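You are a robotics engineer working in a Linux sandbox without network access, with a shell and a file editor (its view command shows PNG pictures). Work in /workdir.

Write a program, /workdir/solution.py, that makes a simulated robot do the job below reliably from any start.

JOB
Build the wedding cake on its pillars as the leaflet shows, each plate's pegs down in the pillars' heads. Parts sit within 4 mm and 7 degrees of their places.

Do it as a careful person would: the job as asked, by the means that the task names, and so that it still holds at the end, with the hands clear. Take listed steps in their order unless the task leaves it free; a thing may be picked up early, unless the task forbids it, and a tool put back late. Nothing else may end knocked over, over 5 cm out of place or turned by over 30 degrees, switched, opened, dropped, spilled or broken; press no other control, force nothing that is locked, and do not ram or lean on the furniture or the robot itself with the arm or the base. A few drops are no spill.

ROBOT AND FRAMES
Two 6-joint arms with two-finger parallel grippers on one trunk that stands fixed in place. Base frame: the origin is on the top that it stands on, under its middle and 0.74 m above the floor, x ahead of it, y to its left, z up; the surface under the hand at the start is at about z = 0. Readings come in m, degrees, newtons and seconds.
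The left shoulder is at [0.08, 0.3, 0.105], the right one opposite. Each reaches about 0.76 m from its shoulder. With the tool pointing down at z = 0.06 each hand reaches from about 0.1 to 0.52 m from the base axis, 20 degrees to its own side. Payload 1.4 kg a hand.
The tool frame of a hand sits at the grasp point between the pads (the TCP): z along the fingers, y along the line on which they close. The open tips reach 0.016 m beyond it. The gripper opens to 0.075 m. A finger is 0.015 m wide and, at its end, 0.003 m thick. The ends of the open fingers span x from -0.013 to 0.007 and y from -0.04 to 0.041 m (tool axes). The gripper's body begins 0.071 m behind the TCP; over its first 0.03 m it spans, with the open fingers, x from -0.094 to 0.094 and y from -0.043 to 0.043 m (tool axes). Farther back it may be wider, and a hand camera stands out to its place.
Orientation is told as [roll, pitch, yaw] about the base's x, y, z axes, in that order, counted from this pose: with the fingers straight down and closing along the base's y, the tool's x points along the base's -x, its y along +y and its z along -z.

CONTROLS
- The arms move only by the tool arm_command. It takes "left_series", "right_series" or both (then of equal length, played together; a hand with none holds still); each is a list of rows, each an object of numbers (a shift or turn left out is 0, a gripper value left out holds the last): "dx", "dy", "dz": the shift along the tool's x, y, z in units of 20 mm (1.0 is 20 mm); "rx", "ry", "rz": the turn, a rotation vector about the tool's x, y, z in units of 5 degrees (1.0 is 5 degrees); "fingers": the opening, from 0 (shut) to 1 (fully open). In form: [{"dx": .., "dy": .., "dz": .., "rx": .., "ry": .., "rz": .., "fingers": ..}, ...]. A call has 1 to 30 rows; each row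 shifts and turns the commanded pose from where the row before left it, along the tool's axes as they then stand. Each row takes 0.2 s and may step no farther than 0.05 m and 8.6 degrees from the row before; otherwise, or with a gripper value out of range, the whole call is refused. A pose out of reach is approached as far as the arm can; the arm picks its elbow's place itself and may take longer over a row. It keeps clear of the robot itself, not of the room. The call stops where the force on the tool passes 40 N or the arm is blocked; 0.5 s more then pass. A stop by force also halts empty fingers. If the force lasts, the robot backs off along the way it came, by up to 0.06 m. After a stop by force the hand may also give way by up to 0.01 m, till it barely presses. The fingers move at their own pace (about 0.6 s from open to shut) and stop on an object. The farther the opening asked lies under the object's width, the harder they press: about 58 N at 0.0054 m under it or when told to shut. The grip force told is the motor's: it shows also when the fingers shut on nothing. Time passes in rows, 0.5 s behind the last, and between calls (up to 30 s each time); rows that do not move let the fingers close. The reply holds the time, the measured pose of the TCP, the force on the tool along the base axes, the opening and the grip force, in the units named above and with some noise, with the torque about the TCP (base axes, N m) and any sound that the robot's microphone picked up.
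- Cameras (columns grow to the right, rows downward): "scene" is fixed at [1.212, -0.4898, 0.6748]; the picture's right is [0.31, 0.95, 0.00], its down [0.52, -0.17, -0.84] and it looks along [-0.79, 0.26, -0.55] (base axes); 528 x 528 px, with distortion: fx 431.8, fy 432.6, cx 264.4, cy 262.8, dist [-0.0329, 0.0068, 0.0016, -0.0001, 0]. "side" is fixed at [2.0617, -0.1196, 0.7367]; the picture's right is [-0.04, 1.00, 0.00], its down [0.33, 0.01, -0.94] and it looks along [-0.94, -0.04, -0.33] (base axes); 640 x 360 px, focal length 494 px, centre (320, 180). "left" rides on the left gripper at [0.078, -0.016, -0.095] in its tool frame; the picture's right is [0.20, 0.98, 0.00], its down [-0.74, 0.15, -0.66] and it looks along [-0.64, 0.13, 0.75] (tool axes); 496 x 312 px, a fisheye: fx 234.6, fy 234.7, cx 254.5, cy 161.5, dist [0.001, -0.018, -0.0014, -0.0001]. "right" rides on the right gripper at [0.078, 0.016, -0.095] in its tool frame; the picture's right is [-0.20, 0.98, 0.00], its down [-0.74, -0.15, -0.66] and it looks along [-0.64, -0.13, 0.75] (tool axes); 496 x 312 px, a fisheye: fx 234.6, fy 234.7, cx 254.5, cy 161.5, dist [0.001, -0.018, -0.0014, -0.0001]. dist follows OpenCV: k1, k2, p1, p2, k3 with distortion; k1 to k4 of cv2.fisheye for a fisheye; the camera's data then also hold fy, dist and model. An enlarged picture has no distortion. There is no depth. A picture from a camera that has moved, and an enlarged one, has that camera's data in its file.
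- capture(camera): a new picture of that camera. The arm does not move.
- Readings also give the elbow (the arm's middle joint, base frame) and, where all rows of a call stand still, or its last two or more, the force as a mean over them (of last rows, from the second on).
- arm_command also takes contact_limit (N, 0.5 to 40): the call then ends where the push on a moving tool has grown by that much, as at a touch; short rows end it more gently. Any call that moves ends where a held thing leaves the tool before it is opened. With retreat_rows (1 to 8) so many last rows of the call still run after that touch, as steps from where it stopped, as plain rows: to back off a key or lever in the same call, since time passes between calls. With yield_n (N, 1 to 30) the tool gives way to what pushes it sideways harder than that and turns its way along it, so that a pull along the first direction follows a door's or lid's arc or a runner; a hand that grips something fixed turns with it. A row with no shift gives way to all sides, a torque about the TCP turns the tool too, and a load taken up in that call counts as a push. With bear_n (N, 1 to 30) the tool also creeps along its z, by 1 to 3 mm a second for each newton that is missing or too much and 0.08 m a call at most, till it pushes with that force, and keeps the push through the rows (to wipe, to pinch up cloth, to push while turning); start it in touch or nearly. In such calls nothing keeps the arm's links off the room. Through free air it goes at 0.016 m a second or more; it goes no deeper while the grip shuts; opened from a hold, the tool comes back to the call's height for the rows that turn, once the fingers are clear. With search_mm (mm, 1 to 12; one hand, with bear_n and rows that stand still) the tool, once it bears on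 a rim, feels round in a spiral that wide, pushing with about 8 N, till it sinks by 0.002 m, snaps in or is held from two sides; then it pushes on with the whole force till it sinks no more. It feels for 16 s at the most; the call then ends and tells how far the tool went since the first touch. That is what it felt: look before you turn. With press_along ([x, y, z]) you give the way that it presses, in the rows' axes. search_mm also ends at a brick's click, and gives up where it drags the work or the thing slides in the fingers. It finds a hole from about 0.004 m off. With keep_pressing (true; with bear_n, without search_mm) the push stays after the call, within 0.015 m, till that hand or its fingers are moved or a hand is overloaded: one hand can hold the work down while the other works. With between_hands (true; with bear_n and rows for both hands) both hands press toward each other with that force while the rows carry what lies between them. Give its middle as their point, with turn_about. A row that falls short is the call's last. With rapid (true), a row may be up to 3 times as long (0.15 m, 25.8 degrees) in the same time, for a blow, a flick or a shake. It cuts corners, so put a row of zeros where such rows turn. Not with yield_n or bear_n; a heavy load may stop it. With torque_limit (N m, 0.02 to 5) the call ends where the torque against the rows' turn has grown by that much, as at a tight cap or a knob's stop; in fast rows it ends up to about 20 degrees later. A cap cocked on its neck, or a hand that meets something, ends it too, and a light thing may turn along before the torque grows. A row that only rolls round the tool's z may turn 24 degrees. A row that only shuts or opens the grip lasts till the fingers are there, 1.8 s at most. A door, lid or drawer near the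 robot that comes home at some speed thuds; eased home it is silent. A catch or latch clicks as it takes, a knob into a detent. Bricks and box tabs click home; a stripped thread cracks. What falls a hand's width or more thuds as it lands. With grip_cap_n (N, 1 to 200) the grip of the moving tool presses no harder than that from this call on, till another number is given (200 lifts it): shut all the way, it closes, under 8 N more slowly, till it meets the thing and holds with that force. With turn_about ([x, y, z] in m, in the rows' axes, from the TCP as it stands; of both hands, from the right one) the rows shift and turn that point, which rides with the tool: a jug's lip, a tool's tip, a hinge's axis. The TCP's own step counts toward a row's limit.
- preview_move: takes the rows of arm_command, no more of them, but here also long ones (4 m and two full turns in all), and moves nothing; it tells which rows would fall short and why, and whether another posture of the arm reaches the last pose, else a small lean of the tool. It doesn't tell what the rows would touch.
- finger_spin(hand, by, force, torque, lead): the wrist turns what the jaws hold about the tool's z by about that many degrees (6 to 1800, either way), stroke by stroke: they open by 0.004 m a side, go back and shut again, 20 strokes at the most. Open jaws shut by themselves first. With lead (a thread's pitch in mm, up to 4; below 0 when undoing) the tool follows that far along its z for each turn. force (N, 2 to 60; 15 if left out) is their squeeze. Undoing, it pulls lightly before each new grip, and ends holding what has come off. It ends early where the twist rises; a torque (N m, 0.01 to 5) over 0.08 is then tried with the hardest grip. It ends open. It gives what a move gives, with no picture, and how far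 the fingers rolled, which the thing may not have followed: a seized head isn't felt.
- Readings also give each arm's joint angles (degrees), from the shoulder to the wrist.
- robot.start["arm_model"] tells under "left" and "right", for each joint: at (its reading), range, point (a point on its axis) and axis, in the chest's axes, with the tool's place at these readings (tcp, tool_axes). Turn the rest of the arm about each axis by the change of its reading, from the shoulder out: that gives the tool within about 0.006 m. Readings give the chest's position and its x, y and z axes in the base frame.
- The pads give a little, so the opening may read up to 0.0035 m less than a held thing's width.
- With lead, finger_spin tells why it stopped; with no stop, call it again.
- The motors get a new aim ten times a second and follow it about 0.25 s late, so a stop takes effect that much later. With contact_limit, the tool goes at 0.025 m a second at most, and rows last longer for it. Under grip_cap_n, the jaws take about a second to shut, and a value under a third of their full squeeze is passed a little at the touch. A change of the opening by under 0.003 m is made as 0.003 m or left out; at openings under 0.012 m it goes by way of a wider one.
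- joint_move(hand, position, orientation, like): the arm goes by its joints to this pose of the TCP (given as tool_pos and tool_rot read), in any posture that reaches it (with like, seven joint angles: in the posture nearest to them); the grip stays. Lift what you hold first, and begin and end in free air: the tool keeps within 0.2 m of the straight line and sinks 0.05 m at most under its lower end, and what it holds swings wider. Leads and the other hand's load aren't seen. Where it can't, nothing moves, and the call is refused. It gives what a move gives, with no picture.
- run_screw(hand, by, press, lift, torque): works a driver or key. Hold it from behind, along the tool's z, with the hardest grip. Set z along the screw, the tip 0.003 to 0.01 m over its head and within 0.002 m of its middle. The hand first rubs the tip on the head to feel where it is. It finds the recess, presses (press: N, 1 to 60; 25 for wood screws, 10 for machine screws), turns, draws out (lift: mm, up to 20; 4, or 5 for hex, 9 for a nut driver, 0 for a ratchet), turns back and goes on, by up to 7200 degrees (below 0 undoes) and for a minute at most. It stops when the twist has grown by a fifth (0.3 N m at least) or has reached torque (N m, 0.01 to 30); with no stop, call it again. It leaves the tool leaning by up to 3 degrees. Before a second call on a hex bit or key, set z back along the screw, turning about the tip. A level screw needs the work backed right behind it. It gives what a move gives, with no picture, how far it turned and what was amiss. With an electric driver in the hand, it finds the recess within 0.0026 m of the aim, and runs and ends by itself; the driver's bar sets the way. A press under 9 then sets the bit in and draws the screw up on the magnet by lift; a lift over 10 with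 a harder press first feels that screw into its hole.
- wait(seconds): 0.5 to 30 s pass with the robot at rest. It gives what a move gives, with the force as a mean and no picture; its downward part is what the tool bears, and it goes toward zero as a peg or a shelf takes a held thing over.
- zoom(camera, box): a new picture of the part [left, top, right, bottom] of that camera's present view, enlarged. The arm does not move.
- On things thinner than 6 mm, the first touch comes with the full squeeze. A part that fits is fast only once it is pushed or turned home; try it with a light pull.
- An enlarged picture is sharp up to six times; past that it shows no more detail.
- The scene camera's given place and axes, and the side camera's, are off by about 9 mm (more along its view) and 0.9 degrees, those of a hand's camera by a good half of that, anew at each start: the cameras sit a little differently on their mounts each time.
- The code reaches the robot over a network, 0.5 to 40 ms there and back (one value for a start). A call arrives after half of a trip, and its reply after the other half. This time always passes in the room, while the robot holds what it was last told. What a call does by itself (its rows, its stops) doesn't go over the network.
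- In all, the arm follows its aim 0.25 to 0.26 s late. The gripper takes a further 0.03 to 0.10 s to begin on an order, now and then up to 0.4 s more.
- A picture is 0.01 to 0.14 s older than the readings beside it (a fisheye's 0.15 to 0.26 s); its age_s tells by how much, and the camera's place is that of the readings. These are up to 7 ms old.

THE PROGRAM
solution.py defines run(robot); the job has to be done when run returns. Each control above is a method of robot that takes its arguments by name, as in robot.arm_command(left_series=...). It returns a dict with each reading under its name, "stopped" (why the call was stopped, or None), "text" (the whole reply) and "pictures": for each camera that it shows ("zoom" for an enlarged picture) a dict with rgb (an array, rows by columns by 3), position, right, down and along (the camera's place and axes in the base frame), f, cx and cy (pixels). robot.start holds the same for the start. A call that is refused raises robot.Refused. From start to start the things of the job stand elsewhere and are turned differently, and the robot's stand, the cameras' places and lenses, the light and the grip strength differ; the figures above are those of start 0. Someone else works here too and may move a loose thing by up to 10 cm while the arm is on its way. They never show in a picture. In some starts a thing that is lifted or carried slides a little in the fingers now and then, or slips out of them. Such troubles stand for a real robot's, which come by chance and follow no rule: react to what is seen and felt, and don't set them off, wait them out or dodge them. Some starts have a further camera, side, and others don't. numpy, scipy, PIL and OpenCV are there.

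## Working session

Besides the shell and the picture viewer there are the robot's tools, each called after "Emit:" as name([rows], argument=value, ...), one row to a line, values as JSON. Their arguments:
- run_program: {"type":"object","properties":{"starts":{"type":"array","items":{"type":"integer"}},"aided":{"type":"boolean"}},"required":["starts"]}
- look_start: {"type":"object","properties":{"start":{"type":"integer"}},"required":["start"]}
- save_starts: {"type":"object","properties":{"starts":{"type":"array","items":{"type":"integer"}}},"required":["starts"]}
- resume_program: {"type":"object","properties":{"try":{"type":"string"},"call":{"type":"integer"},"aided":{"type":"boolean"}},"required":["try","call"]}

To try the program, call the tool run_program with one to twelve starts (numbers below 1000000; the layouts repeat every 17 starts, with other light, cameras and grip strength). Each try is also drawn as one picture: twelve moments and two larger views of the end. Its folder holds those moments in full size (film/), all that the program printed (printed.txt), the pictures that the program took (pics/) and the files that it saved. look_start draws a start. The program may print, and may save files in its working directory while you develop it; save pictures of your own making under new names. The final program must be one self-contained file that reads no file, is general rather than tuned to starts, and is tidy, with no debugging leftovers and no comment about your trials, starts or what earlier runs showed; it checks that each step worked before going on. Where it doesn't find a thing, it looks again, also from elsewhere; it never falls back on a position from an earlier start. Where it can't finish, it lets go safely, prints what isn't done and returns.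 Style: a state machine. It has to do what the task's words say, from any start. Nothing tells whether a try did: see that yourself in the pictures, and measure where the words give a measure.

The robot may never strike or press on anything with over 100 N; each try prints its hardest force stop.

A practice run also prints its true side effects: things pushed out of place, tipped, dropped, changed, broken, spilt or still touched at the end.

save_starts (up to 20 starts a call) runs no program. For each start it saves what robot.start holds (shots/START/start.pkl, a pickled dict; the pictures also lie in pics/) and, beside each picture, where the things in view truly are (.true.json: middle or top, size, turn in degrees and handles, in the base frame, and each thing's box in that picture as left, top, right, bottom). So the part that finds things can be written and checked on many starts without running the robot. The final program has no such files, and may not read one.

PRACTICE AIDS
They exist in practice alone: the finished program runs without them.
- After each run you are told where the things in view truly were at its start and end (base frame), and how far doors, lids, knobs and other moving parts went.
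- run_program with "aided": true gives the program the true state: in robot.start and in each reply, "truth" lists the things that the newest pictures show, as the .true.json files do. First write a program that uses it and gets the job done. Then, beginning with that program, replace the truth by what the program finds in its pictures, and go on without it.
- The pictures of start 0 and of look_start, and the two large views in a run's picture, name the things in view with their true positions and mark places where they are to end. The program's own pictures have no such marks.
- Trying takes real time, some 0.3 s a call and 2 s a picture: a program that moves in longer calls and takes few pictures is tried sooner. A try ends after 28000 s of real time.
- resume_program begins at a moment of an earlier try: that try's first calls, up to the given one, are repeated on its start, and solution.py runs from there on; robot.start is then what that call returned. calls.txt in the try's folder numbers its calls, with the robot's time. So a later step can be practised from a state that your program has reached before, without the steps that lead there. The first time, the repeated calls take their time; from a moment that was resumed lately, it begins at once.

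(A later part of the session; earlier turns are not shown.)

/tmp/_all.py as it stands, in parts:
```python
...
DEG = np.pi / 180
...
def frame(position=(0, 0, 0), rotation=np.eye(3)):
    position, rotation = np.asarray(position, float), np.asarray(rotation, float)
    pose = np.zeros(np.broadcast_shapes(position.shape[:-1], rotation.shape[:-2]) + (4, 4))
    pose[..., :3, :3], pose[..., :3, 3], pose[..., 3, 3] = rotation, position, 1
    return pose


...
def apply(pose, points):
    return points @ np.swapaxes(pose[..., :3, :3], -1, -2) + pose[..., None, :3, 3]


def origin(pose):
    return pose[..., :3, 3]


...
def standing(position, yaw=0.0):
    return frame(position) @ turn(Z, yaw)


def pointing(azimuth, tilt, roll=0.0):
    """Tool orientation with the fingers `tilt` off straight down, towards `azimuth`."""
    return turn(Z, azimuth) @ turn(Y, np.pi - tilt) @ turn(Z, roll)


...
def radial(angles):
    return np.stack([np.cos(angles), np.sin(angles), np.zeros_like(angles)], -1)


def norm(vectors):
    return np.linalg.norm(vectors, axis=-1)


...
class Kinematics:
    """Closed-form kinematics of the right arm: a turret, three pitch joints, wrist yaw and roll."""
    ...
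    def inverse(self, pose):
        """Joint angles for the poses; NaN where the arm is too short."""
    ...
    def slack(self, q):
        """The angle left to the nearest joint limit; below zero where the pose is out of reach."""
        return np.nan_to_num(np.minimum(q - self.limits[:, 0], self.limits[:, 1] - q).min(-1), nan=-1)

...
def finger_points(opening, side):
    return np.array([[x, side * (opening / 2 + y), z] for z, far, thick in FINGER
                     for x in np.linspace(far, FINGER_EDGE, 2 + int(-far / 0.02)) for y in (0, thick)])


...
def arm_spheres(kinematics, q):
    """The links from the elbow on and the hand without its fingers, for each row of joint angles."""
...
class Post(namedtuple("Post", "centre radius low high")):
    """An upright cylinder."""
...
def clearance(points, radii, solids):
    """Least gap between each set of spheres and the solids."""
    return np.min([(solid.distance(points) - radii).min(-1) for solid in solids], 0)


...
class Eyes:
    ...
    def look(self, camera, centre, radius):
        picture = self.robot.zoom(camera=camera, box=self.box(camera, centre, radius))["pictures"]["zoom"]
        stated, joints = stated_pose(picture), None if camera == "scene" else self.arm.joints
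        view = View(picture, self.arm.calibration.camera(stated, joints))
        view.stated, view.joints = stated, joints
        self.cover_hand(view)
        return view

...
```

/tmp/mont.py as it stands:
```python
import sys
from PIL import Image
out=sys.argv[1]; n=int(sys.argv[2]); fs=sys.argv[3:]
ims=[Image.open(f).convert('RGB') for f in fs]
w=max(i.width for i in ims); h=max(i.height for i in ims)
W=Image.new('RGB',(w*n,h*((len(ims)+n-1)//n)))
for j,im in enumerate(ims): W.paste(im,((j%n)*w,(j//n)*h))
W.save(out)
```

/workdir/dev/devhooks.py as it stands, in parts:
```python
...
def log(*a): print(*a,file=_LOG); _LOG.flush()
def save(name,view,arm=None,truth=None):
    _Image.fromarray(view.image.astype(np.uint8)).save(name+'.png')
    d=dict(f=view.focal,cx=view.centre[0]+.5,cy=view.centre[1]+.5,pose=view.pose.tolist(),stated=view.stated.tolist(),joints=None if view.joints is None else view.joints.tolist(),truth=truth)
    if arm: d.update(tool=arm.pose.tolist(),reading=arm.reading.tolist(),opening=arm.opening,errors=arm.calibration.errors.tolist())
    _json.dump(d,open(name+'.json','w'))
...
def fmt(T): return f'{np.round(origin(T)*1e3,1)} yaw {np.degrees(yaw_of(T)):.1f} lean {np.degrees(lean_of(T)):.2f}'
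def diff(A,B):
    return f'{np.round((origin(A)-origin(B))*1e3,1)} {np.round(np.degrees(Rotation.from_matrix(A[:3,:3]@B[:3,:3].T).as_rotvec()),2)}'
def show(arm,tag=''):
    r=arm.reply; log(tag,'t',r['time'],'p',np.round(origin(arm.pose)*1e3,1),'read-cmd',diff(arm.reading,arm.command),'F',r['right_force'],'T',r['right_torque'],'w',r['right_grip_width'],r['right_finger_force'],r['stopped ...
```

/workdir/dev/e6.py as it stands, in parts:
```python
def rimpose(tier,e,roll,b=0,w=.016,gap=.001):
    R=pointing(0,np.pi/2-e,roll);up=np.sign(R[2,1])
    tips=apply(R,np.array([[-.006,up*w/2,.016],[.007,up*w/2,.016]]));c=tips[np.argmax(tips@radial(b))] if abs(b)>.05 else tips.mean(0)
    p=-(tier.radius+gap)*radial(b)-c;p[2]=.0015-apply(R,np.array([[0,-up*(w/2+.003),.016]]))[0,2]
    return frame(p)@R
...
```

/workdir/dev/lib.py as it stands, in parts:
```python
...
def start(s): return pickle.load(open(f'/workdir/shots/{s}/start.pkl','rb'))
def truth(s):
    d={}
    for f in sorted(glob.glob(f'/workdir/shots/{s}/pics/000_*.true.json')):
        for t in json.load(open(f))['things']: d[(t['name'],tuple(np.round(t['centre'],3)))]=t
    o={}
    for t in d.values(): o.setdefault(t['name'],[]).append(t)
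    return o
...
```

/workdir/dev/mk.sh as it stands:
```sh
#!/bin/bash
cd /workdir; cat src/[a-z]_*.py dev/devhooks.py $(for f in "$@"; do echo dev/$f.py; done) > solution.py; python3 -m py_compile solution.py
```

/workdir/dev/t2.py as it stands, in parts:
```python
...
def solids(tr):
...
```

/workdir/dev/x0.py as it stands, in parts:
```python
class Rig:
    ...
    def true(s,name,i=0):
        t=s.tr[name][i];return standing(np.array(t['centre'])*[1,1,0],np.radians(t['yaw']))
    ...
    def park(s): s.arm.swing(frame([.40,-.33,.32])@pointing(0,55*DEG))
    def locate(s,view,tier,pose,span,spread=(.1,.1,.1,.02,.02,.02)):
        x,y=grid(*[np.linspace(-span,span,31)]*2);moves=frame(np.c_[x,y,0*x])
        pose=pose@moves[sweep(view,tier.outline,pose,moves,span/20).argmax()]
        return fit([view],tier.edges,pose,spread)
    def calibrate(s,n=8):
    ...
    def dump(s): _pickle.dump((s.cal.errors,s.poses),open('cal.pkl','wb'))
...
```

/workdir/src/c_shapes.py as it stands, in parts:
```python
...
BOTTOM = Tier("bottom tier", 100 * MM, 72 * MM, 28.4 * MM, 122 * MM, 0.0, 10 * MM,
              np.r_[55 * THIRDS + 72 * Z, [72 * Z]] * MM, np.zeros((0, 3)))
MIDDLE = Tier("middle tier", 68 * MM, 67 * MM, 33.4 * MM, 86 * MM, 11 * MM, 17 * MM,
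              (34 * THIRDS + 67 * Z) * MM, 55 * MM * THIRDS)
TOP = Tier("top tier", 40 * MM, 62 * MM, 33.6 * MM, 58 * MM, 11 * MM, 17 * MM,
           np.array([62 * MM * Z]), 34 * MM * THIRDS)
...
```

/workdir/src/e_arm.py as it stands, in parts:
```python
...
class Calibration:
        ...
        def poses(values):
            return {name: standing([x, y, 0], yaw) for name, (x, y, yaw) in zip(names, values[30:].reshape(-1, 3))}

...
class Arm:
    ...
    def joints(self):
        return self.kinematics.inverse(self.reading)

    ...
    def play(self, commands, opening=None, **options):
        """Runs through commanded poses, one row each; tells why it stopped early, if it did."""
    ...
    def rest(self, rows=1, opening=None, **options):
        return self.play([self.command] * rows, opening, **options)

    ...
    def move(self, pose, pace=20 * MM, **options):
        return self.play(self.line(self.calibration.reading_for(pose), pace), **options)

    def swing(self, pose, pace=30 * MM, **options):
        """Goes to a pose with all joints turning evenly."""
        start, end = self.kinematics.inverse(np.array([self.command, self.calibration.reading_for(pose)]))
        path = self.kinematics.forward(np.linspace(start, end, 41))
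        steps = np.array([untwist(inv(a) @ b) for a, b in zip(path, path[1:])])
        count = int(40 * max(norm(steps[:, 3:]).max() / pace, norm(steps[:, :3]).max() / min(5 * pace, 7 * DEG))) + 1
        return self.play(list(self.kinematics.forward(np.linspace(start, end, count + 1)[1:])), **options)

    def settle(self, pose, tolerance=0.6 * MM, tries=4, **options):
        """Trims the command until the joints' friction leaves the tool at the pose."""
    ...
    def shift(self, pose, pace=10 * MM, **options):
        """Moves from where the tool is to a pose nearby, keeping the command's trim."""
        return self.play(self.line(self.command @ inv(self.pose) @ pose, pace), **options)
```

View /tmp/m1.png

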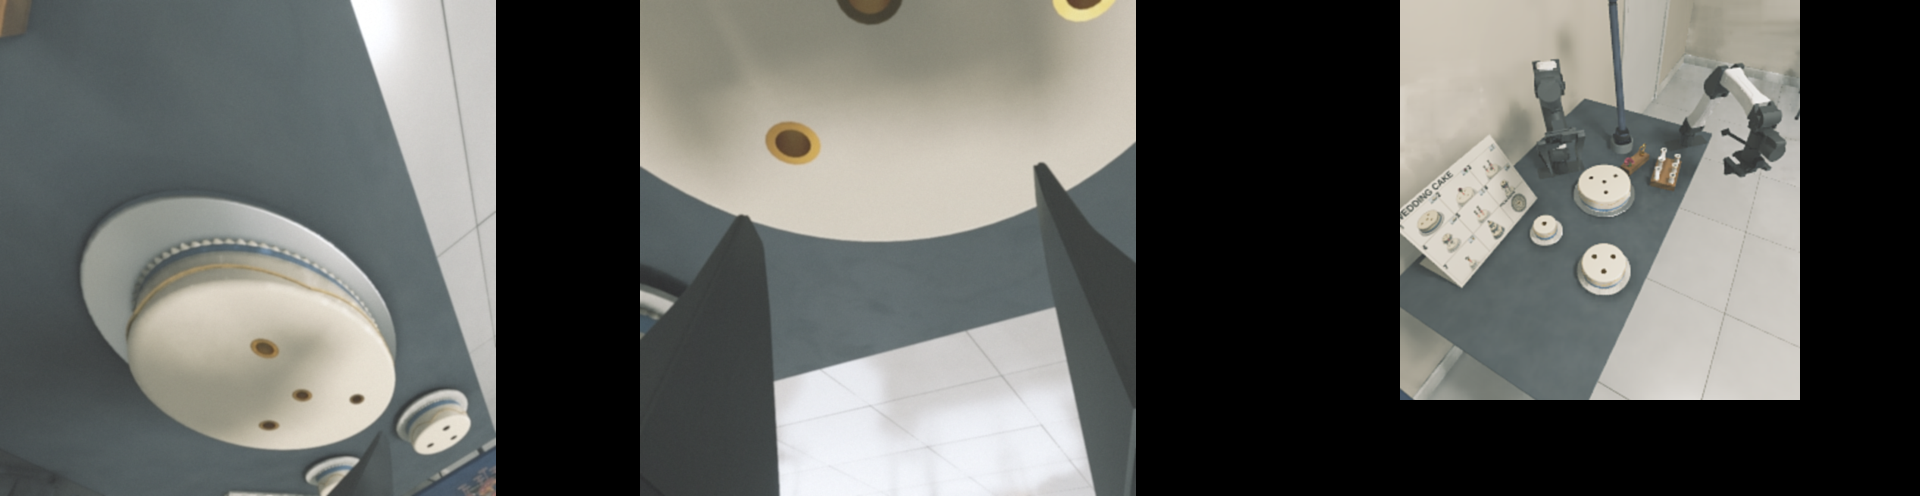

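```bash
cd /workdir/dev; cat > t5.py <<'EOF'
from lib import *
s=start(0);k=Kinematics(s['arm_model']['right'],np.array(s['chest position']))
a=np.arange(-180,180,3)*DEG
def level(tier,roll,b=0):
    R=pointing(0,np.pi/2,roll);return frame(-(tier.plate-.011)*radial(b)-.016*X+.014*Z)@R
for tier,z in ((MIDDLE,.117),(TOP,.207)):
    print(tier.name)
    for r in np.arange(.18,.56,.03):
        line=f'r {r:.2f}'
        for roll in (90,-90):
            ok=True
            for dz in (0,.03):
                T=standing(k.foot+[r,0,z+dz],a)@level(tier,roll*DEG);q=k.inverse(T);P,rad=arm_spheres(k,q)
                pts=k.joints(q)[0];self_=np.nan_to_num(norm(pts[:,3,:2]-k.foot[:2]))
                ok=ok&(k.slack(q)>3*DEG)
            d=np.degrees(a[ok]);runs=np.split(d,np.where(np.diff(d)>4)[0]+1)
            line+=f' | roll {roll}: '+' '.join(f'{u[0]:.0f}..{u[-1]:.0f}' for u in runs if len(u))+(f' minwrist {self_[ok].min():.2f} j2 {np.degrees(q[ok,1]).min():.0f} j3 {np.degrees(q[ok,2]).max():.0f}' if ok.any() else '')
        print(line)
print('min tilt for parts')
for z in (.06,.13,.25,.32):
    line=f'z {z}'
    for r in np.arange(.14,.6,.04):
        t=np.arange(0,90,2.5)*DEG;q=k.inverse(frame(k.foot+[r,0,z])@pointing(0*t,t));d=np.degrees(t[k.slack(q)>3*DEG])
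        line+=f' {r:.2f}:'+(f'{d[0]:.0f}-{d[-1]:.0f}' if len(d) else '-')
    print(line)
EOF
python3 t5.py; cat > t6.py <<'EOF'
from lib import *
exec(open('t2.py').read().split('def rim')[0])
exec(open('e6.py').read().split('def tiertest')[0])
for n in range(17):
    s=start(n);k=Kinematics(s['arm_model']['right'],np.array(s['chest position']));tr=truth(n);S=solids(tr);line=f'{n:2d}'
    for name,tier in (('middle',MIDDLE),('top',TOP)):
        c=np.array(tr[name+' cake tier'][0]['centre'])*[1,1,0];line+=' || '+name
        others=sum([v for kk,v in S.items() if kk!=name and not(name=='top' and kk=='middle')],[])
        if name=='top':
            cb=tr['bottom cake tier'][0]['centre'];others+=[Post(cb,.086,.128,.134),Post(cb,.07,.128,.184),Post(cb,.046,.128,.224)]
        for e in (25,30,35,45,55):
            Ts=[];inf=[]
            for ro in (90,-90):
              for b in (-30,-15,0,15,30):
                a=np.arange(-90,91,3)*DEG;Ts.append(standing(c,a)@rimpose(tier,e*DEG,ro*DEG,b*DEG));inf+=[(round(x/DEG),ro,b) for x in a]
            T=np.concatenate(Ts);inf=np.array(inf);q=k.inverse(T);ok=k.slack(q)>3*DEG
            P,r=arm_spheres(k,q[ok]);F=apply(T[ok],np.r_[finger_points(.016,1),finger_points(.016,-1)])
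            cl=np.minimum(clearance(P,r,others+S[name]),clearance(F,0,others));i=cl.argmax()
            line+=f' | {cl[i]*1e3:3.0f}'+(f' {str(inf[ok][i]):14s}' if e in(25,30) else '')
    print(line)
EOF
python3 t6.py
```

```text
middle tier
r 0.18 | roll 90:  | roll -90: 
r 0.21 | roll 90:  | roll -90: 
r 0.24 | roll 90:  | roll -90: 
r 0.27 | roll 90:  | roll -90: 
r 0.30 | roll 90:  | roll -90: 
r 0.33 | roll 90: 27..30 minwrist 0.20 j2 -10 j3 168 | roll -90: -30..-27 minwrist 0.20 j2 -10 j3 168
r 0.36 | roll 90: 21..36 minwrist 0.19 j2 -12 j3 169 | roll -90: -36..-21 minwrist 0.19 j2 -12 j3 169
r 0.39 | roll 90: -42..-36 18..42 minwrist 0.19 j2 -11 j3 168 | roll -90: -42..-18 36..42 minwrist 0.19 j2 -11 j3 168
r 0.42 | roll 90: -48..-30 9..45 minwrist 0.19 j2 -11 j3 169 | roll -90: -45..-9 30..48 minwrist 0.19 j2 -11 j3 169
r 0.45 | roll 90: -48..48 minwrist 0.19 j2 -12 j3 169 | roll -90: -48..48 minwrist 0.19 j2 -12 j3 169
r 0.48 | roll 90: -51..51 minwrist 0.22 j2 -4 j3 163 | roll -90: -51..51 minwrist 0.22 j2 -4 j3 163
r 0.51 | roll 90: -54..54 minwrist 0.25 j2 3 j3 157 | roll -90: -54..54 minwrist 0.25 j2 3 j3 157
r 0.54 | roll 90: -57..54 minwrist 0.28 j2 8 j3 150 | roll -90: -54..57 minwrist 0.28 j2 8 j3 150
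top tier
r 0.18 | roll 90:  | roll -90: 
r 0.21 | roll 90:  | roll -90: 
r 0.24 | roll 90: 6..9 minwrist 0.07 j2 -78 j3 161 | roll -90: -9..-6 minwrist 0.07 j2 -78 j3 161
r 0.27 | roll 90: -27..-24 3..24 minwrist 0.07 j2 -79 j3 161 | roll -90: -24..-3 24..27 minwrist 0.07 j2 -79 j3 161
r 0.30 | roll 90: -36..33 minwrist 0.07 j2 -80 j3 161 | roll -90: -33..36 minwrist 0.07 j2 -80 j3 161
r 0.33 | roll 90: -42..39 minwrist 0.10 j2 -68 j3 161 | roll -90: -39..42 minwrist 0.10 j2 -68 j3 161
r 0.36 | roll 90: -45..42 minwrist 0.13 j2 -56 j3 160 | roll -90: -42..45 minwrist 0.13 j2 -56 j3 160
r 0.39 | roll 90: -48..48 minwrist 0.16 j2 -45 j3 158 | roll -90: -48..48 minwrist 0.16 j2 -45 j3 158
r 0.42 | roll 90: -51..51 minwrist 0.19 j2 -34 j3 155 | roll -90: -51..51 minwrist 0.19 j2 -34 j3 155
r 0.45 | roll 90: -54..51 minwrist 0.22 j2 -25 j3 150 | roll -90: -51..54 minwrist 0.22 j2 -25 j3 150
r 0.48 | roll 90: -57..54 minwrist 0.25 j2 -17 j3 146 | roll -90: -54..57 minwrist 0.25 j2 -17 j3 146
r 0.51 | roll 90: -57..57 minwrist 0.28 j2 -9 j3 140 | roll -90: -57..57 minwrist 0.28 j2 -9 j3 140
r 0.54 | roll 90: -60..57 minwrist 0.31 j2 -2 j3 134 | roll -90: -57..60 minwrist 0.31 j2 -2 j3 134
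min tilt for parts
z 0.06 0.14:0-50 0.18:0-60 0.22:0-63 0.26:0-65 0.30:0-70 0.34:0-80 0.38:0-85 0.42:0-88 0.46:5-88 0.50:12-88 0.54:22-88 0.58:30-88
z 0.13 0.14:0-60 0.18:0-68 0.22:0-78 0.26:0-82 0.30:0-85 0.34:0-88 0.38:2-88 0.42:7-88 0.46:15-88 0.50:20-88 0.54:30-88 0.58:38-88
z 0.25 0.14:32-68 0.18:28-88 0.22:22-88 0.26:22-88 0.30:22-88 0.34:22-88 0.38:25-88 0.42:28-88 0.46:32-88 0.50:40-88 0.54:45-88 0.58:53-88
z 0.32 0.14:48-68 0.18:42-88 0.22:40-88 0.26:38-88 0.30:35-88 0.34:38-88 0.38:38-88 0.42:40-88 0.46:45-88 0.50:53-88 0.54:58-88 0.58:65-88
 0 || middle |  -5 [57 90 15]     |   4 [66 90  0]     |  11 |  24 |  35 || top |  12 [  0  90 -30]  |  14 [  3  90 -30]  |  20 |  29 |  47
 1 || middle |  -3 [57 90 30]     |   5 [57 90 30]     |  12 |  25 |  39 || top |  19 [ -9 -90  30]  |  19 [ -9 -90  30]  |  17 |  15 |  31
 2 || middle |  -4 [42 90 30]     |   5 [-24  90  30]  |  13 |  28 |  28 || top |   5 [-39  90  30]  |  11 [-42  90  30]  |  20 |  33 |  41
 3 || middle |  -5 [ 66  90 -15]  |   4 [60 90  0]     |  11 |  24 |  36 || top |  -1 [ -9 -90   0]  |   0 [-15 -90  15]  |   1 |   3 |  16
 4 || middle |  -1 [-24  90   0]  |   5 [-21  90 -15]  |  17 |  26 |  41 || top |  -1 [-48  90  30]  |   0 [-45  90  30]  |  16 |  35 |  46
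 5 || middle |  15 [-51 -90 -30]  |  15 [-51 -90 -30]  |  16 |  33 |  42 || top |  -2 [-18 -90  30]  |  -2 [-48  90  30]  |   3 |  18 |  26
 6 || middle |   4 [-51 -90 -30]  |   9 [-36 -90 -30]  |  17 |  36 |  42 || top |  -4 [ -6 -90  15]  |  -2 [ -9  90 -15]  |   1 |  24 |  42
 7 || middle |   3 [-54 -90 -30]  |   5 [-54 -90 -30]  |  11 |  21 |  33 || top |   4 [  3  90 -30]  |   8 [  6  90 -30]  |  23 |  48 |  47
 8 || middle |  13 [36 90 30]     |  22 [33 90 30]     |  32 |  48 |  43 || top |   9 [ -9  90 -30]  |  14 [ -9  90 -30]  |  18 |  32 |  46
 9 || middle |  -2 [42 90 30]     |   5 [45 90 30]     |  13 |  29 |  41 || top |  15 [-42 -90  30]  |  16 [-42 -90  30]  |  15 |  26 |  45
10 || middle |   3 [-54 -90 -30]  |  10 [-15  90 -30]  |  22 |  33 |  42 || top |   2 [-51  90  30]  |   8 [-48  90  15]  |   7 |  24 |  39
11 || middle |  -0 [  6 -90  30]  |   3 [  3 -90  30]  |   1 |  15 |  23 || top |  28 [-42  90  30]  |  34 [-45  90  30]  |  41 |  50 |  47
12 || middle |  32 [63 90 30]     |  39 [63 90 30]     |  44 |  50 |  43 || top |  21 [-42 -90  30]  |  23 [-39 -90  15]  |  27 |  39 |  47
13 || middle |  -4 [63 90 30]     |   4 [63 90 30]     |  12 |  25 |  37 || top |  33 [  3  90 -30]  |  38 [  3  90 -30]  |  42 |  49 |  47
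14 || middle |   3 [-27  90  30]  |  11 [-27  90  30]  |  21 |  27 |  40 || top |  24 [-45  90  30]  |  30 [-45  90  30]  |  32 |  52 |  47
15 || middle |   1 [36 90 30]     |  10 [36 90 30]     |  17 |  33 |  41 || top |  -3 [ -6 -90  15]  |  -1 [-36  90  30]  |   4 |  18 |  27
16 || middle |  13 [57 90 30]     |  17 [57 90 30]     |  17 |  30 |  38 || top |  15 [-30 -90  30]  |  21 [ -9  90 -30]  |  27 |  45 |  47
```

```bash
cd /workdir; cat > dev/e7.py <<'EOF'

def part(s,name,i,grip_z,foot_z,tilt,socket,cap,tag,az=None):
    arm=s.arm;off=origin(s.poses[BOTTOM.name])-origin(s.true('bottom cake tier'))
    t=s.tr[name][i];c=np.array(t['centre'])*[1,1,0]+off;size=t['size'];log('==',name,t)
    a=np.arange(-30,150,5)*DEG if az is None else np.array([az]);T=frame(c+grip_z*Z)@pointing(a,tilt*DEG+0*a);q=s.kin.inverse(T);ok=s.kin.slack(q)>5*DEG
    P,r=arm_spheres(s.kin,q[ok]);others=[Post(np.array(u['centre'])+off,max(u['size'][:2])/2,0,u['foot_top_z'][1]) for n in('tall cake pillar','short cake pillar','rose posy','heart topper') for u in s.tr[n] if u is not t]
    F=apply(T[ok],np.r_[finger_points(size[1]+.016,1),finger_points(size[1]+.016,-1)])
    cl=np.minimum(np.minimum(clearance(P,r,s.solids()[:-2]+others),clearance(F,0,others)),.02)-.005*abs(a[ok]-q[ok,0]);i=cl.argmax();T=T[ok][i];log('pick az',a[ok][i]/DEG,cl[i])
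    def snap(k,at):
        show(arm,k);tr=s.truth(name);u=min(tr,key=lambda u:norm(np.array(u['centre'])+off-at))
        log('   truth',u['centre'],u['yaw'],u['tilt'],u['foot_top_z'],'rel tcp',np.round((np.array(u['centre'])+off-origin(arm.pose))*1e3,1))
        save(f'{tag}_{k}_s',s.eyes.look('scene',at,.07),arm,u);save(f'{tag}_{k}_h',s.eyes.look('right',at,.05),arm,u);return np.array(u['centre'])+off
    w=size[1]+.016
    arm.swing(frame(.16*Z)@T,opening=w);arm.move(frame(.06*Z)@T);arm.rest();snap('pre',c+.05*Z)
    arm.move(T,.01);arm.settle(T);snap('at',c+.05*Z)
    arm.rest(6,opening=0,grip_cap_n=cap);snap('shut',c+.05*Z)
    arm.move(frame(.01*Z)@T,.004);show(arm,'1cm');arm.move(frame(.03*Z)@T,.006);arm.rest();snap('out',c+.07*Z)
    arm.move(frame(.07*Z)@T);arm.rest();snap('up',c+.11*Z);arm.move(frame(.14*Z)@T)
    if socket is None: socket=c+.031*Z;G=T
    else:
        azp=np.arctan2(*(socket-s.kin.foot)[1::-1]);G=frame(socket+(grip_z-.031)*Z)@pointing(azp,tilt*DEG)
    arm.swing(frame(.09*Z)@G);arm.move(frame(.03*Z)@G,.01);arm.settle(frame(.03*Z)@G);p=snap('hover',socket+.04*Z)
    e=(socket-p)*[1,1,0];log('fix',e*1e3);G=frame(e)@G
    for dz in (.025,.018,.01,.003):
        arm.shift(frame(dz*Z)@G,.004);arm.settle(frame(dz*Z)@G,tries=1);show(arm,f'dz{dz}')
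    for k in range(3): arm.play([frame(-.003*Z)@arm.command]);show(arm,'press')
    snap('down',socket+.025*Z)
    arm.rest(4,opening=w);snap('open',socket+.025*Z);arm.move(frame(.07*Z)@G,.01);arm.rest();snap('left',socket+.025*Z);arm.move(frame(.1*Z)@G)
def run(robot):
    s=Rig(robot);s.calibrate(6);s.dump()
    v=s.eyes.look('scene',origin(s.poses[BOTTOM.name])+.03*Z,.25);F=s.locate(v,BOTTOM,s.poses[BOTTOM.name],.11)
    if norm(origin(F.pose)-origin(s.poses[BOTTOM.name]))>.005: log('MOVED',fmt(F.pose));return
    S=apply(s.poses[BOTTOM.name],BOTTOM.sockets)
    part(s,'rose posy',0,.062,0,30,S[3],10,'posy')
    part(s,'tall cake pillar',0,.078,0,30,S[0],20,'tall')
    part(s,'short cake pillar',0,.064,0,35,None,20,'short')
    part(s,'heart topper',0,.048,0,40,None,20,'heart',az=np.radians(s.tr['heart topper'][0]['yaw']))
    s.park()
EOF
dev/mk.sh x0 e7
```

```text
(no output)
```

Emit:
run_program(starts=[13], aided=true)

```text
start 13: the program ran to its end; ended at 219 s after 262 calls; force stops 0; side effects: none; picture: runs/010_start13/film.png
truly, at the start (base frame, m): bottom cake tier middle [0.382, -0.122, 0.036], turned 134.0 degrees; middle cake tier middle [0.58, -0.257, 0.034], turned 139.0 degrees; top cake tier middle [0.426, -0.36, 0.031], turned 136.0 degrees; tall cake pillar middle [0.29, 0.031, 0.048], turned -40.0 degrees; tall cake pillar middle [0.244, 0.069, 0.048], turned -40.0 degrees; tall cake pillar middle [0.198, 0.108, 0.048], turned -40.0 degrees; short cake pillar middle [0.328, 0.077, 0.04], turned -40.0 degrees; short cake pillar middle [0.282, 0.115, 0.04], turned -40.0 degrees; short cake pillar middle [0.236, 0.154, 0.04], turned -40.0 degrees; rose posy middle [0.178, -0.05, 0.04], turned -78.0 degrees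; heart topper middle [0.159, 0.038, 0.048], turned 102.0 degrees; pillar block middle [0.263, 0.092, 0.016], turned 140.0 degrees; leaflet middle [0.386, -0.644, 0.133], turned 151.0 degrees; trimmings block middle [0.169, -0.006, 0.016], turned 102.0 degrees
truly, at the end (base frame, m): bottom cake tier middle [0.382, -0.122, 0.036], turned 134.0 degrees; middle cake tier middle [0.58, -0.257, 0.034], turned 139.0 degrees; top cake tier middle [0.426, -0.36, 0.031], turned 136.0 degrees; tall cake pillar middle [0.342, -0.161, 0.089], turned -68.0 degrees; tall cake pillar middle [0.244, 0.069, 0.048], turned -40.0 degrees; tall cake pillar middle [0.198, 0.108, 0.048], turned -40.0 degrees; short cake pillar middle [0.328, 0.077, 0.04], turned -40.0 degrees; short cake pillar middle [0.282, 0.115, 0.04], turned -40.0 degrees; short cake pillar middle [0.236, 0.154, 0.04], turned -40.0 degrees; rose posy middle [0.382, -0.122, 0.081], turned -109.0 degrees; heart topper middle [0.159, 0.039, 0.048], turned 101.0 degrees; pillar block middle [0.263, 0.092, 0.016], turned 140.0 degrees; leaflet middle [0.386, -0.644, 0.133], turned 151.0 degrees; trimmings block middle [0.168, -0.006, 0.016], turned 102.0 degrees
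```

```bash
cd /workdir/runs/010_start13; sed -n '/==/,$p' log.txt | sed 's/ T \[[^]]*\]//' | cut -c1-170 | grep -v '^pre\|^left' ; python3 /tmp/mont.py /tmp/m1.png 4 {posy,tall,heart}_{pre_h,up_h,up_s,hover_h}.png; python3 -c "
from PIL import Image
im=Image.open('/tmp/m1.png');im.resize((im.width*3//4,im.height*3//4),Image.LANCZOS).save('/tmp/m1.png')"
```

```text
== rose posy {'name': 'rose posy', 'centre': [0.178, -0.05, 0.04], 'size': [0.044, 0.044, 0.061], 'yaw': -78.0, 'tilt': 0, 'foot_top_z': [0.009, 0.07]}
pick az 65.0 0.019811914909531828
   truth [0.178, -0.05, 0.04] -78.0 0 [0.009, 0.07] rel tcp [  0.3   0.7 -83.2]
at t 59.9 p [167.3 -49.6  61.9] read-cmd [-0.  -0.9  1.2] [ 0.16 -0.13 -0.02] F [-0.6, 0.0, 1.9] w 0.0601 0.0 
   truth [0.178, -0.05, 0.04] -78.0 0 [0.009, 0.07] rel tcp [  0.1   0.1 -21.9]
shut t 63.1 p [167.8 -49.1  61.5] read-cmd [ 0.5 -0.4  0.8] [ 0.04 -0.16 -0.08] F [-0.7, -2.9, 0.9] w 0.0428 6.5 
   truth [0.178, -0.049, 0.04] -78.0 0 [0.009, 0.07] rel tcp [ -0.4   0.6 -21.5]
1cm t 64.7 p [167.4 -49.7  72. ] read-cmd [ 0.1 -0.2  0. ] [-0.06 -0.1   0.07] F [1.0, -0.4, -1.6] w 0.0428 6.4 
out t 66.8 p [167.6 -49.1  91.4] read-cmd [ 0.2  0.4 -0.7] [-0.15 -0.06  0.07] F [0.7, 0.4, -1.9] w 0.0428 6.5 
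   truth [0.177, -0.05, 0.069] -78.0 0 [0.039, 0.1] rel tcp [ -1.2  -0.4 -22.4]
up t 69.0 p [167.  -49.3 131.7] read-cmd [-0.4  0.2 -0.4] [-0.14 -0.05  0.17] F [0.3, 0.9, -1.9] w 0.0428 6.5 
   truth [0.177, -0.049, 0.11] -78.0 0 [0.079, 0.14] rel tcp [ -0.6   0.8 -21.7]
hover t 77.3 p [ 371.5 -121.8  132.6] read-cmd [-1.   0.6  1.4] [-0.15  0.32  0.15] F [2.0, 1.8, 1.2] w 0.0425 10.3 
   truth [0.381, -0.121, 0.111] -109.0 1 [0.08, 0.142] rel tcp [ -1.1   1.3 -21.6]
fix [ 1. -1. -0.]
dz0.025 t 79.5 p [ 372.5 -122.   128.6] read-cmd [-0.7  1.1  2.6] [ 0.04 -0.08 -0.03] F [-0.1, -0.6, 1.7] w 0.0425 10.5 
dz0.018 t 81.2 p [ 372.4 -122.9  119.9] read-cmd [-0.6  0.2  0.6] [-0.15  0.04 -0.28] F [1.3, 2.1, 1.0] w 0.0425 10.0 
dz0.01 t 82.9 p [ 372.  -122.5  112.7] read-cmd [-1.3  0.3  1.1] [-0.18  0.39  0.07] F [2.8, 1.4, 1.1] w 0.0425 10.7 
dz0.003 t 83.8 p [ 372.2 -122.7  106. ] read-cmd [-1.8 -0.   1.1] [-0.12  0.34  0.16] F [2.1, 1.5, 1.3] w 0.0425 10.7 
down t 86.0 p [ 372.2 -121.8  100.9] read-cmd [-1.8  0.9  5. ] [0.11 0.12 0.22] F [-0.1, -0.8, 10.1] w 0.0425 10.9 
   truth [0.382, -0.122, 0.081] -109.0 0 [0.05, 0.111] rel tcp [ -0.9   0.3 -19.9]
open t 88.5 p [ 371.9 -121.7  101.2] read-cmd [-2.1  1.   5.3] [0.16 0.04 0.32] F [0.6, 0.0, 0.2] w 0.0605 0.1 
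   truth [0.382, -0.122, 0.081] -109.0 0 [0.05, 0.111] rel tcp [ -0.6   0.2 -20.2]
   truth [0.382, -0.122, 0.081] -109.0 0 [0.05, 0.111] rel tcp [ -0.3   0.3 -93.2]
== tall cake pillar {'name': 'tall cake pillar', 'centre': [0.29, 0.031, 0.048], 'size': [0.024, 0.024, 0.078], 'yaw': -40.0, 'tilt': 0, 'foot_top_z': [0.009, 0.087]}
pick az 55.0 0.019851791258601793
   truth [0.29, 0.031, 0.048] -40.0 0 [0.009, 0.087] rel tcp [  0.2  -0.3 -90.5]
at t 100.8 p [279.4  31.6  78.3] read-cmd [-0.3  0.2  2.6] [ 0.14 -0.11 -0.06] F [-0.6, 0.6, 1.0] w 0.0414 0.1 
   truth [0.29, 0.031, 0.048] -40.0 0 [0.009, 0.087] rel tcp [ -0.   -0.1 -30.3]
shut t 104.4 p [279.9  31.8  77.8] read-cmd [0.2 0.4 2.1] [ 0.14 -0.11 -0.16] F [-0.6, 1.5, -1.0] w 0.0223 16.5 
   truth [0.289, 0.031, 0.048] -40.0 1 [0.009, 0.087] rel tcp [ -1.5  -0.3 -29.8]
1cm t 106.2 p [279.7  32.   88.9] read-cmd [0.4 0.5 0.9] [ 0.   -0.01 -0.08] F [-1.0, -0.2, -1.4] w 0.0223 16.0 
out t 108.3 p [279.1  32.2 109.1] read-cmd [-0.3  0.7  1.1] [ 0.   -0.01 -0.08] F [0.2, 0.3, -1.9] w 0.0223 16.0 
   truth [0.289, 0.031, 0.079] -40.0 1 [0.04, 0.119] rel tcp [ -0.8  -0.7 -30.1]
up t 110.5 p [279.5  32.6 149.7] read-cmd [0.1 1.1 1.8] [ 0.09 -0.06 -0.08] F [-0.7, -2.0, -1.3] w 0.0223 15.9 
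   truth [0.289, 0.032, 0.12] -40.0 1 [0.081, 0.159] rel tcp [ -1.1  -0.1 -29.7]
hover t 117.2 p [ 331.6 -160.1  149.2] read-cmd [-1.1 -0.1  1.8] [-0.25 -0.   -0.08] F [-1.7, -0.8, -2.1] w 0.0223 16.4 
   truth [0.341, -0.16, 0.12] -68.0 1 [0.081, 0.16] rel tcp [ -1.3   0.6 -29.2]
fix [ 1.45   -0.2204 -0.    ]
dz0.025 t 119.4 p [ 333.7 -160.2  144.1] read-cmd [-0.5 -0.4  2.6] [ 0.01  0.31 -0.18] F [-1.4, 1.6, 0.4] w 0.0223 16.0 
dz0.018 t 121.0 p [ 333.5 -159.4  137.3] read-cmd [-0.2  0.6  2.4] [-0.05  0.15  0.09] F [-1.7, -1.6, -1.6] w 0.0223 16.1 
dz0.01 t 122.9 p [ 332.9 -160.3  128.3] read-cmd [-1.8  0.8  1.7] [-0.28  0.11  0.03] F [-0.5, -0.5, -1.6] w 0.0223 16.3 
dz0.003 t 124.6 p [ 332.7 -159.4  121.6] read-cmd [-1.8  0.5  2.4] [0.04 0.54 0.04] F [4.1, 2.1, 3.1] w 0.0223 16.0 
down t 126.8 p [ 337.8 -156.7  117.3] read-cmd [3.1 3.2 7.4] [ 0.76 -1.    0.09] F [0.1, 0.0, 9.1] w 0.0223 15.9 
   truth [0.345, -0.16, 0.09] -69.0 6 [0.05, 0.13] rel tcp [ -3.4  -2.8 -27.3]
open t 129.6 p [ 338.4 -156.8  118.4] read-cmd [3.7 3.1 8.5] [ 0.83 -1.31  0.03] F [-0.9, -1.3, -0.6] w 0.04 0.2 
   truth [0.342, -0.161, 0.089] -68.0 0 [0.05, 0.128] rel tcp [ -7.   -3.7 -29.4]
   truth [0.342, -0.161, 0.089] -68.0 0 [0.05, 0.128] rel tcp [  -1.7   -2.2 -102.3]
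== short cake pillar {'name': 'short cake pillar', 'centre': [0.328, 0.077, 0.04], 'size': [0.024, 0.024, 0.062], 'yaw': -40.0, 'tilt': 0, 'foot_top_z': [0.009, 0.071]}
pick az 55.0 0.019928270906596865
   truth [0.328, 0.077, 0.04] -40.0 0 [0.009, 0.071] rel tcp [  0.8  -0.7 -85. ]
at t 142.5 p [317.5  77.6  64.1] read-cmd [-0.2  0.2  3.3] [ 0.23  0.03 -0.1 ] F [-0.7, -0.2, 0.7] w 0.04 0.0 
   truth [0.328, 0.077, 0.04] -40.0 0 [0.009, 0.071] rel tcp [ -0.1  -0.  -24.1]
shut t 145.9 p [317.7  78.   63.5] read-cmd [-0.   0.7  2.7] [ 0.02  0.08 -0.16] F [0.6, 0.7, -0.2] w 0.0223 16.4 
   truth [0.327, 0.077, 0.04] -41.0 1 [0.009, 0.072] rel tcp [ -1.3  -0.5 -23.5]
1cm t 147.7 p [317.  78.  75.] read-cmd [-0.3  0.5  0.9] [-0.18  0.15 -0.02] F [0.7, 0.0, -1.3] w 0.0223 17.1 
out t 149.8 p [316.9  78.8  94.6] read-cmd [-0.4  1.3  0.5] [-0.18  0.15  0.08] F [-0.4, 0.1, -1.4] w 0.0223 16.9 
   truth [0.327, 0.078, 0.071] -41.0 1 [0.04, 0.102] rel tcp [ -0.6  -0.3 -23.6]
up t 152.0 p [316.3  77.6 134.5] read-cmd [-1.1  0.1  0.4] [-0.26  0.21  0.08] F [0.4, 0.3, -2.3] w 0.0223 16.2 
   truth [0.327, 0.077, 0.111] -41.0 1 [0.08, 0.142] rel tcp [  0.1  -0.1 -23.5]
hover t 157.2 p [317.3  77.7  93.7] read-cmd [-1.1  0.1  2.5] [-0.29  0.24  0.03] F [-1.4, -2.1, 0.4] w 0.0223 16.2 
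   truth [0.327, 0.077, 0.071] -41.0 1 [0.04, 0.102] rel tcp [ -1.   -0.2 -22.7]
fix [ 1.  0. -0.]
dz0.025 t 159.4 p [318.4  77.6  88.6] read-cmd [-0.8 -0.3  1.1] [ 0.04  0.06 -0.23] F [-0.6, 0.7, -1.5] w 0.0223 15.6 
dz0.018 t 161.1 p [318.6  78.1  81.3] read-cmd [-0.8  0.   2.2] [-0.05 -0.12  0.07] F [1.1, 0.7, -0.9] w 0.0223 16.2 
dz0.01 t 162.0 p [318.1  77.2  74.3] read-cmd [-1.3 -0.6  2.6] [-0.06 -0.08  0.25] F [0.2, 0.8, 0.7] w 0.0223 16.4 
dz0.003 t 162.9 p [318.4  77.9  66.7] read-cmd [-1.5 -0.4  2.2] [-0.16  0.02  0.13] F [-0.2, -0.7, 2.8] w 0.0223 16.1 
down t 165.2 p [321.1  81.5  62.4] read-cmd [1.2 3.2 7.2] [ 0.83 -0.67  0.03] F [1.0, 1.8, 6.3] w 0.0223 16.6 
   truth [0.329, 0.079, 0.041] -41.0 6 [0.009, 0.073] rel tcp [ -2.8  -2.  -21.4]
open t 167.7 p [320.8  81.7  62. ] read-cmd [0.8 3.4 6.8] [ 0.99 -0.78  0.13] F [1.5, 1.7, 0.7] w 0.0403 0.1 
   truth [0.328, 0.077, 0.04] -40.0 0 [0.009, 0.071] rel tcp [ -3.4  -4.2 -22. ]
   truth [0.328, 0.077, 0.04] -40.0 0 [0.009, 0.071] rel tcp [ -0.6  -0.2 -95.4]
== heart topper {'name': 'heart topper', 'centre': [0.159, 0.038, 0.048], 'size': [0.05, 0.022, 0.077], 'yaw': 102.0, 'tilt': 0, 'foot_top_z': [0.009, 0.086]}
pick az 102.0 0.001037713901102633
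   truth [0.159, 0.038, 0.048] 102.0 0 [0.009, 0.086] rel tcp [  0.8   0.4 -62.5]
at t 182.0 p [148.1  39.7  48.6] read-cmd [-2.4  2.7  5.2] [0.91 0.92 0.26] F [-1.7, -5.1, 5.4] w 0.0371 0.2 
   truth [0.159, 0.038, 0.047] 102.0 0 [0.009, 0.086] rel tcp [ 0.2 -1.1 -1.6]
shut t 185.4 p [148.2  40.8  49.2] read-cmd [-2.4  3.8  5.9] [1.21 0.54 0.26] F [-0.5, -2.1, 2.7] w 0.0202 17.2 
   truth [0.158, 0.038, 0.048] 101.0 1 [0.009, 0.086] rel tcp [-0.8 -2.2 -1.2]
1cm t 187.2 p [148.6  39.7  59.4] read-cmd [0.2 1.2 1.5] [ 0.33 -0.22 -0.06] F [-0.2, 2.9, -0.8] w 0.0202 17.3 
out t 189.3 p [147.9  38.2  78.4] read-cmd [-0.4 -0.3  0.4] [ 0.1  -0.12 -0.03] F [-0.7, -0.2, -1.2] w 0.0202 17.6 
   truth [0.158, 0.035, 0.076] 101.0 1 [0.037, 0.115] rel tcp [-0.6 -2.7 -2.4]
up t 191.4 p [147.5  38.2 118.2] read-cmd [-0.9 -0.4  0.2] [ 0.09 -0.05  0.14] F [-0.2, -1.3, -2.3] w 0.0202 16.6 
   truth [0.158, 0.035, 0.116] 101.0 1 [0.077, 0.155] rel tcp [-0.1 -2.7 -2.2]
hover t 198.1 p [148.6  38.6  77.9] read-cmd [-0.3 -0.5  0.5] [-0.1   0.03 -0.27] F [-2.2, -3.0, -1.5] w 0.0202 16.9 
   truth [0.158, 0.036, 0.076] 101.0 1 [0.037, 0.115] rel tcp [-1.3 -2.1 -1.9]
fix [ 1.  2. -0.]
dz0.025 t 199.7 p [148.9  40.4  72.9] read-cmd [-1.  -0.8  0.3] [-0.11 -0.04 -0.13] F [-1.0, -4.6, -1.4] w 0.0202 16.9 
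dz0.018 t 201.4 p [149.6  40.4  66.6] read-cmd [-0.6 -1.3  1.4] [-0.32 -0.08 -0.06] F [0.4, -0.8, 1.0] w 0.0202 17.2 
dz0.01 t 203.3 p [149.7  41.1  57.5] read-cmd [ 0.1 -0.6  0.8] [-0.21 -0.05 -0.05] F [-0.3, 0.6, 0.7] w 0.0202 17.0 
dz0.003 t 205.0 p [148.3  40.5  50.8] read-cmd [-1.2 -0.6  1.2] [-0.06  0.    0.13] F [0.5, -3.3, -2.2] w 0.0202 16.7 
down t 207.2 p [148.2  41.6  47.9] read-cmd [-1.3  0.4  7.4] [0.67 0.4  0.13] F [0.2, -8.2, 17.1] w 0.0202 17.3 
   truth [0.159, 0.038, 0.047] 101.0 0 [0.009, 0.086] rel tcp [ 0.2 -3.  -0.9]
open t 210.2 p [148.8  42.4  49.6] read-cmd [-0.7  1.2  9.2] [1.08 0.43 0.06] F [0.3, 0.1, -0.6] w 0.0382 0.0 
   truth [0.159, 0.039, 0.048] 101.0 0 [0.009, 0.086] rel tcp [-0.4 -2.9 -1.6]
   truth [0.159, 0.039, 0.048] 101.0 0 [0.009, 0.086] rel tcp [ -0.3  -1.5 -70.2]
```

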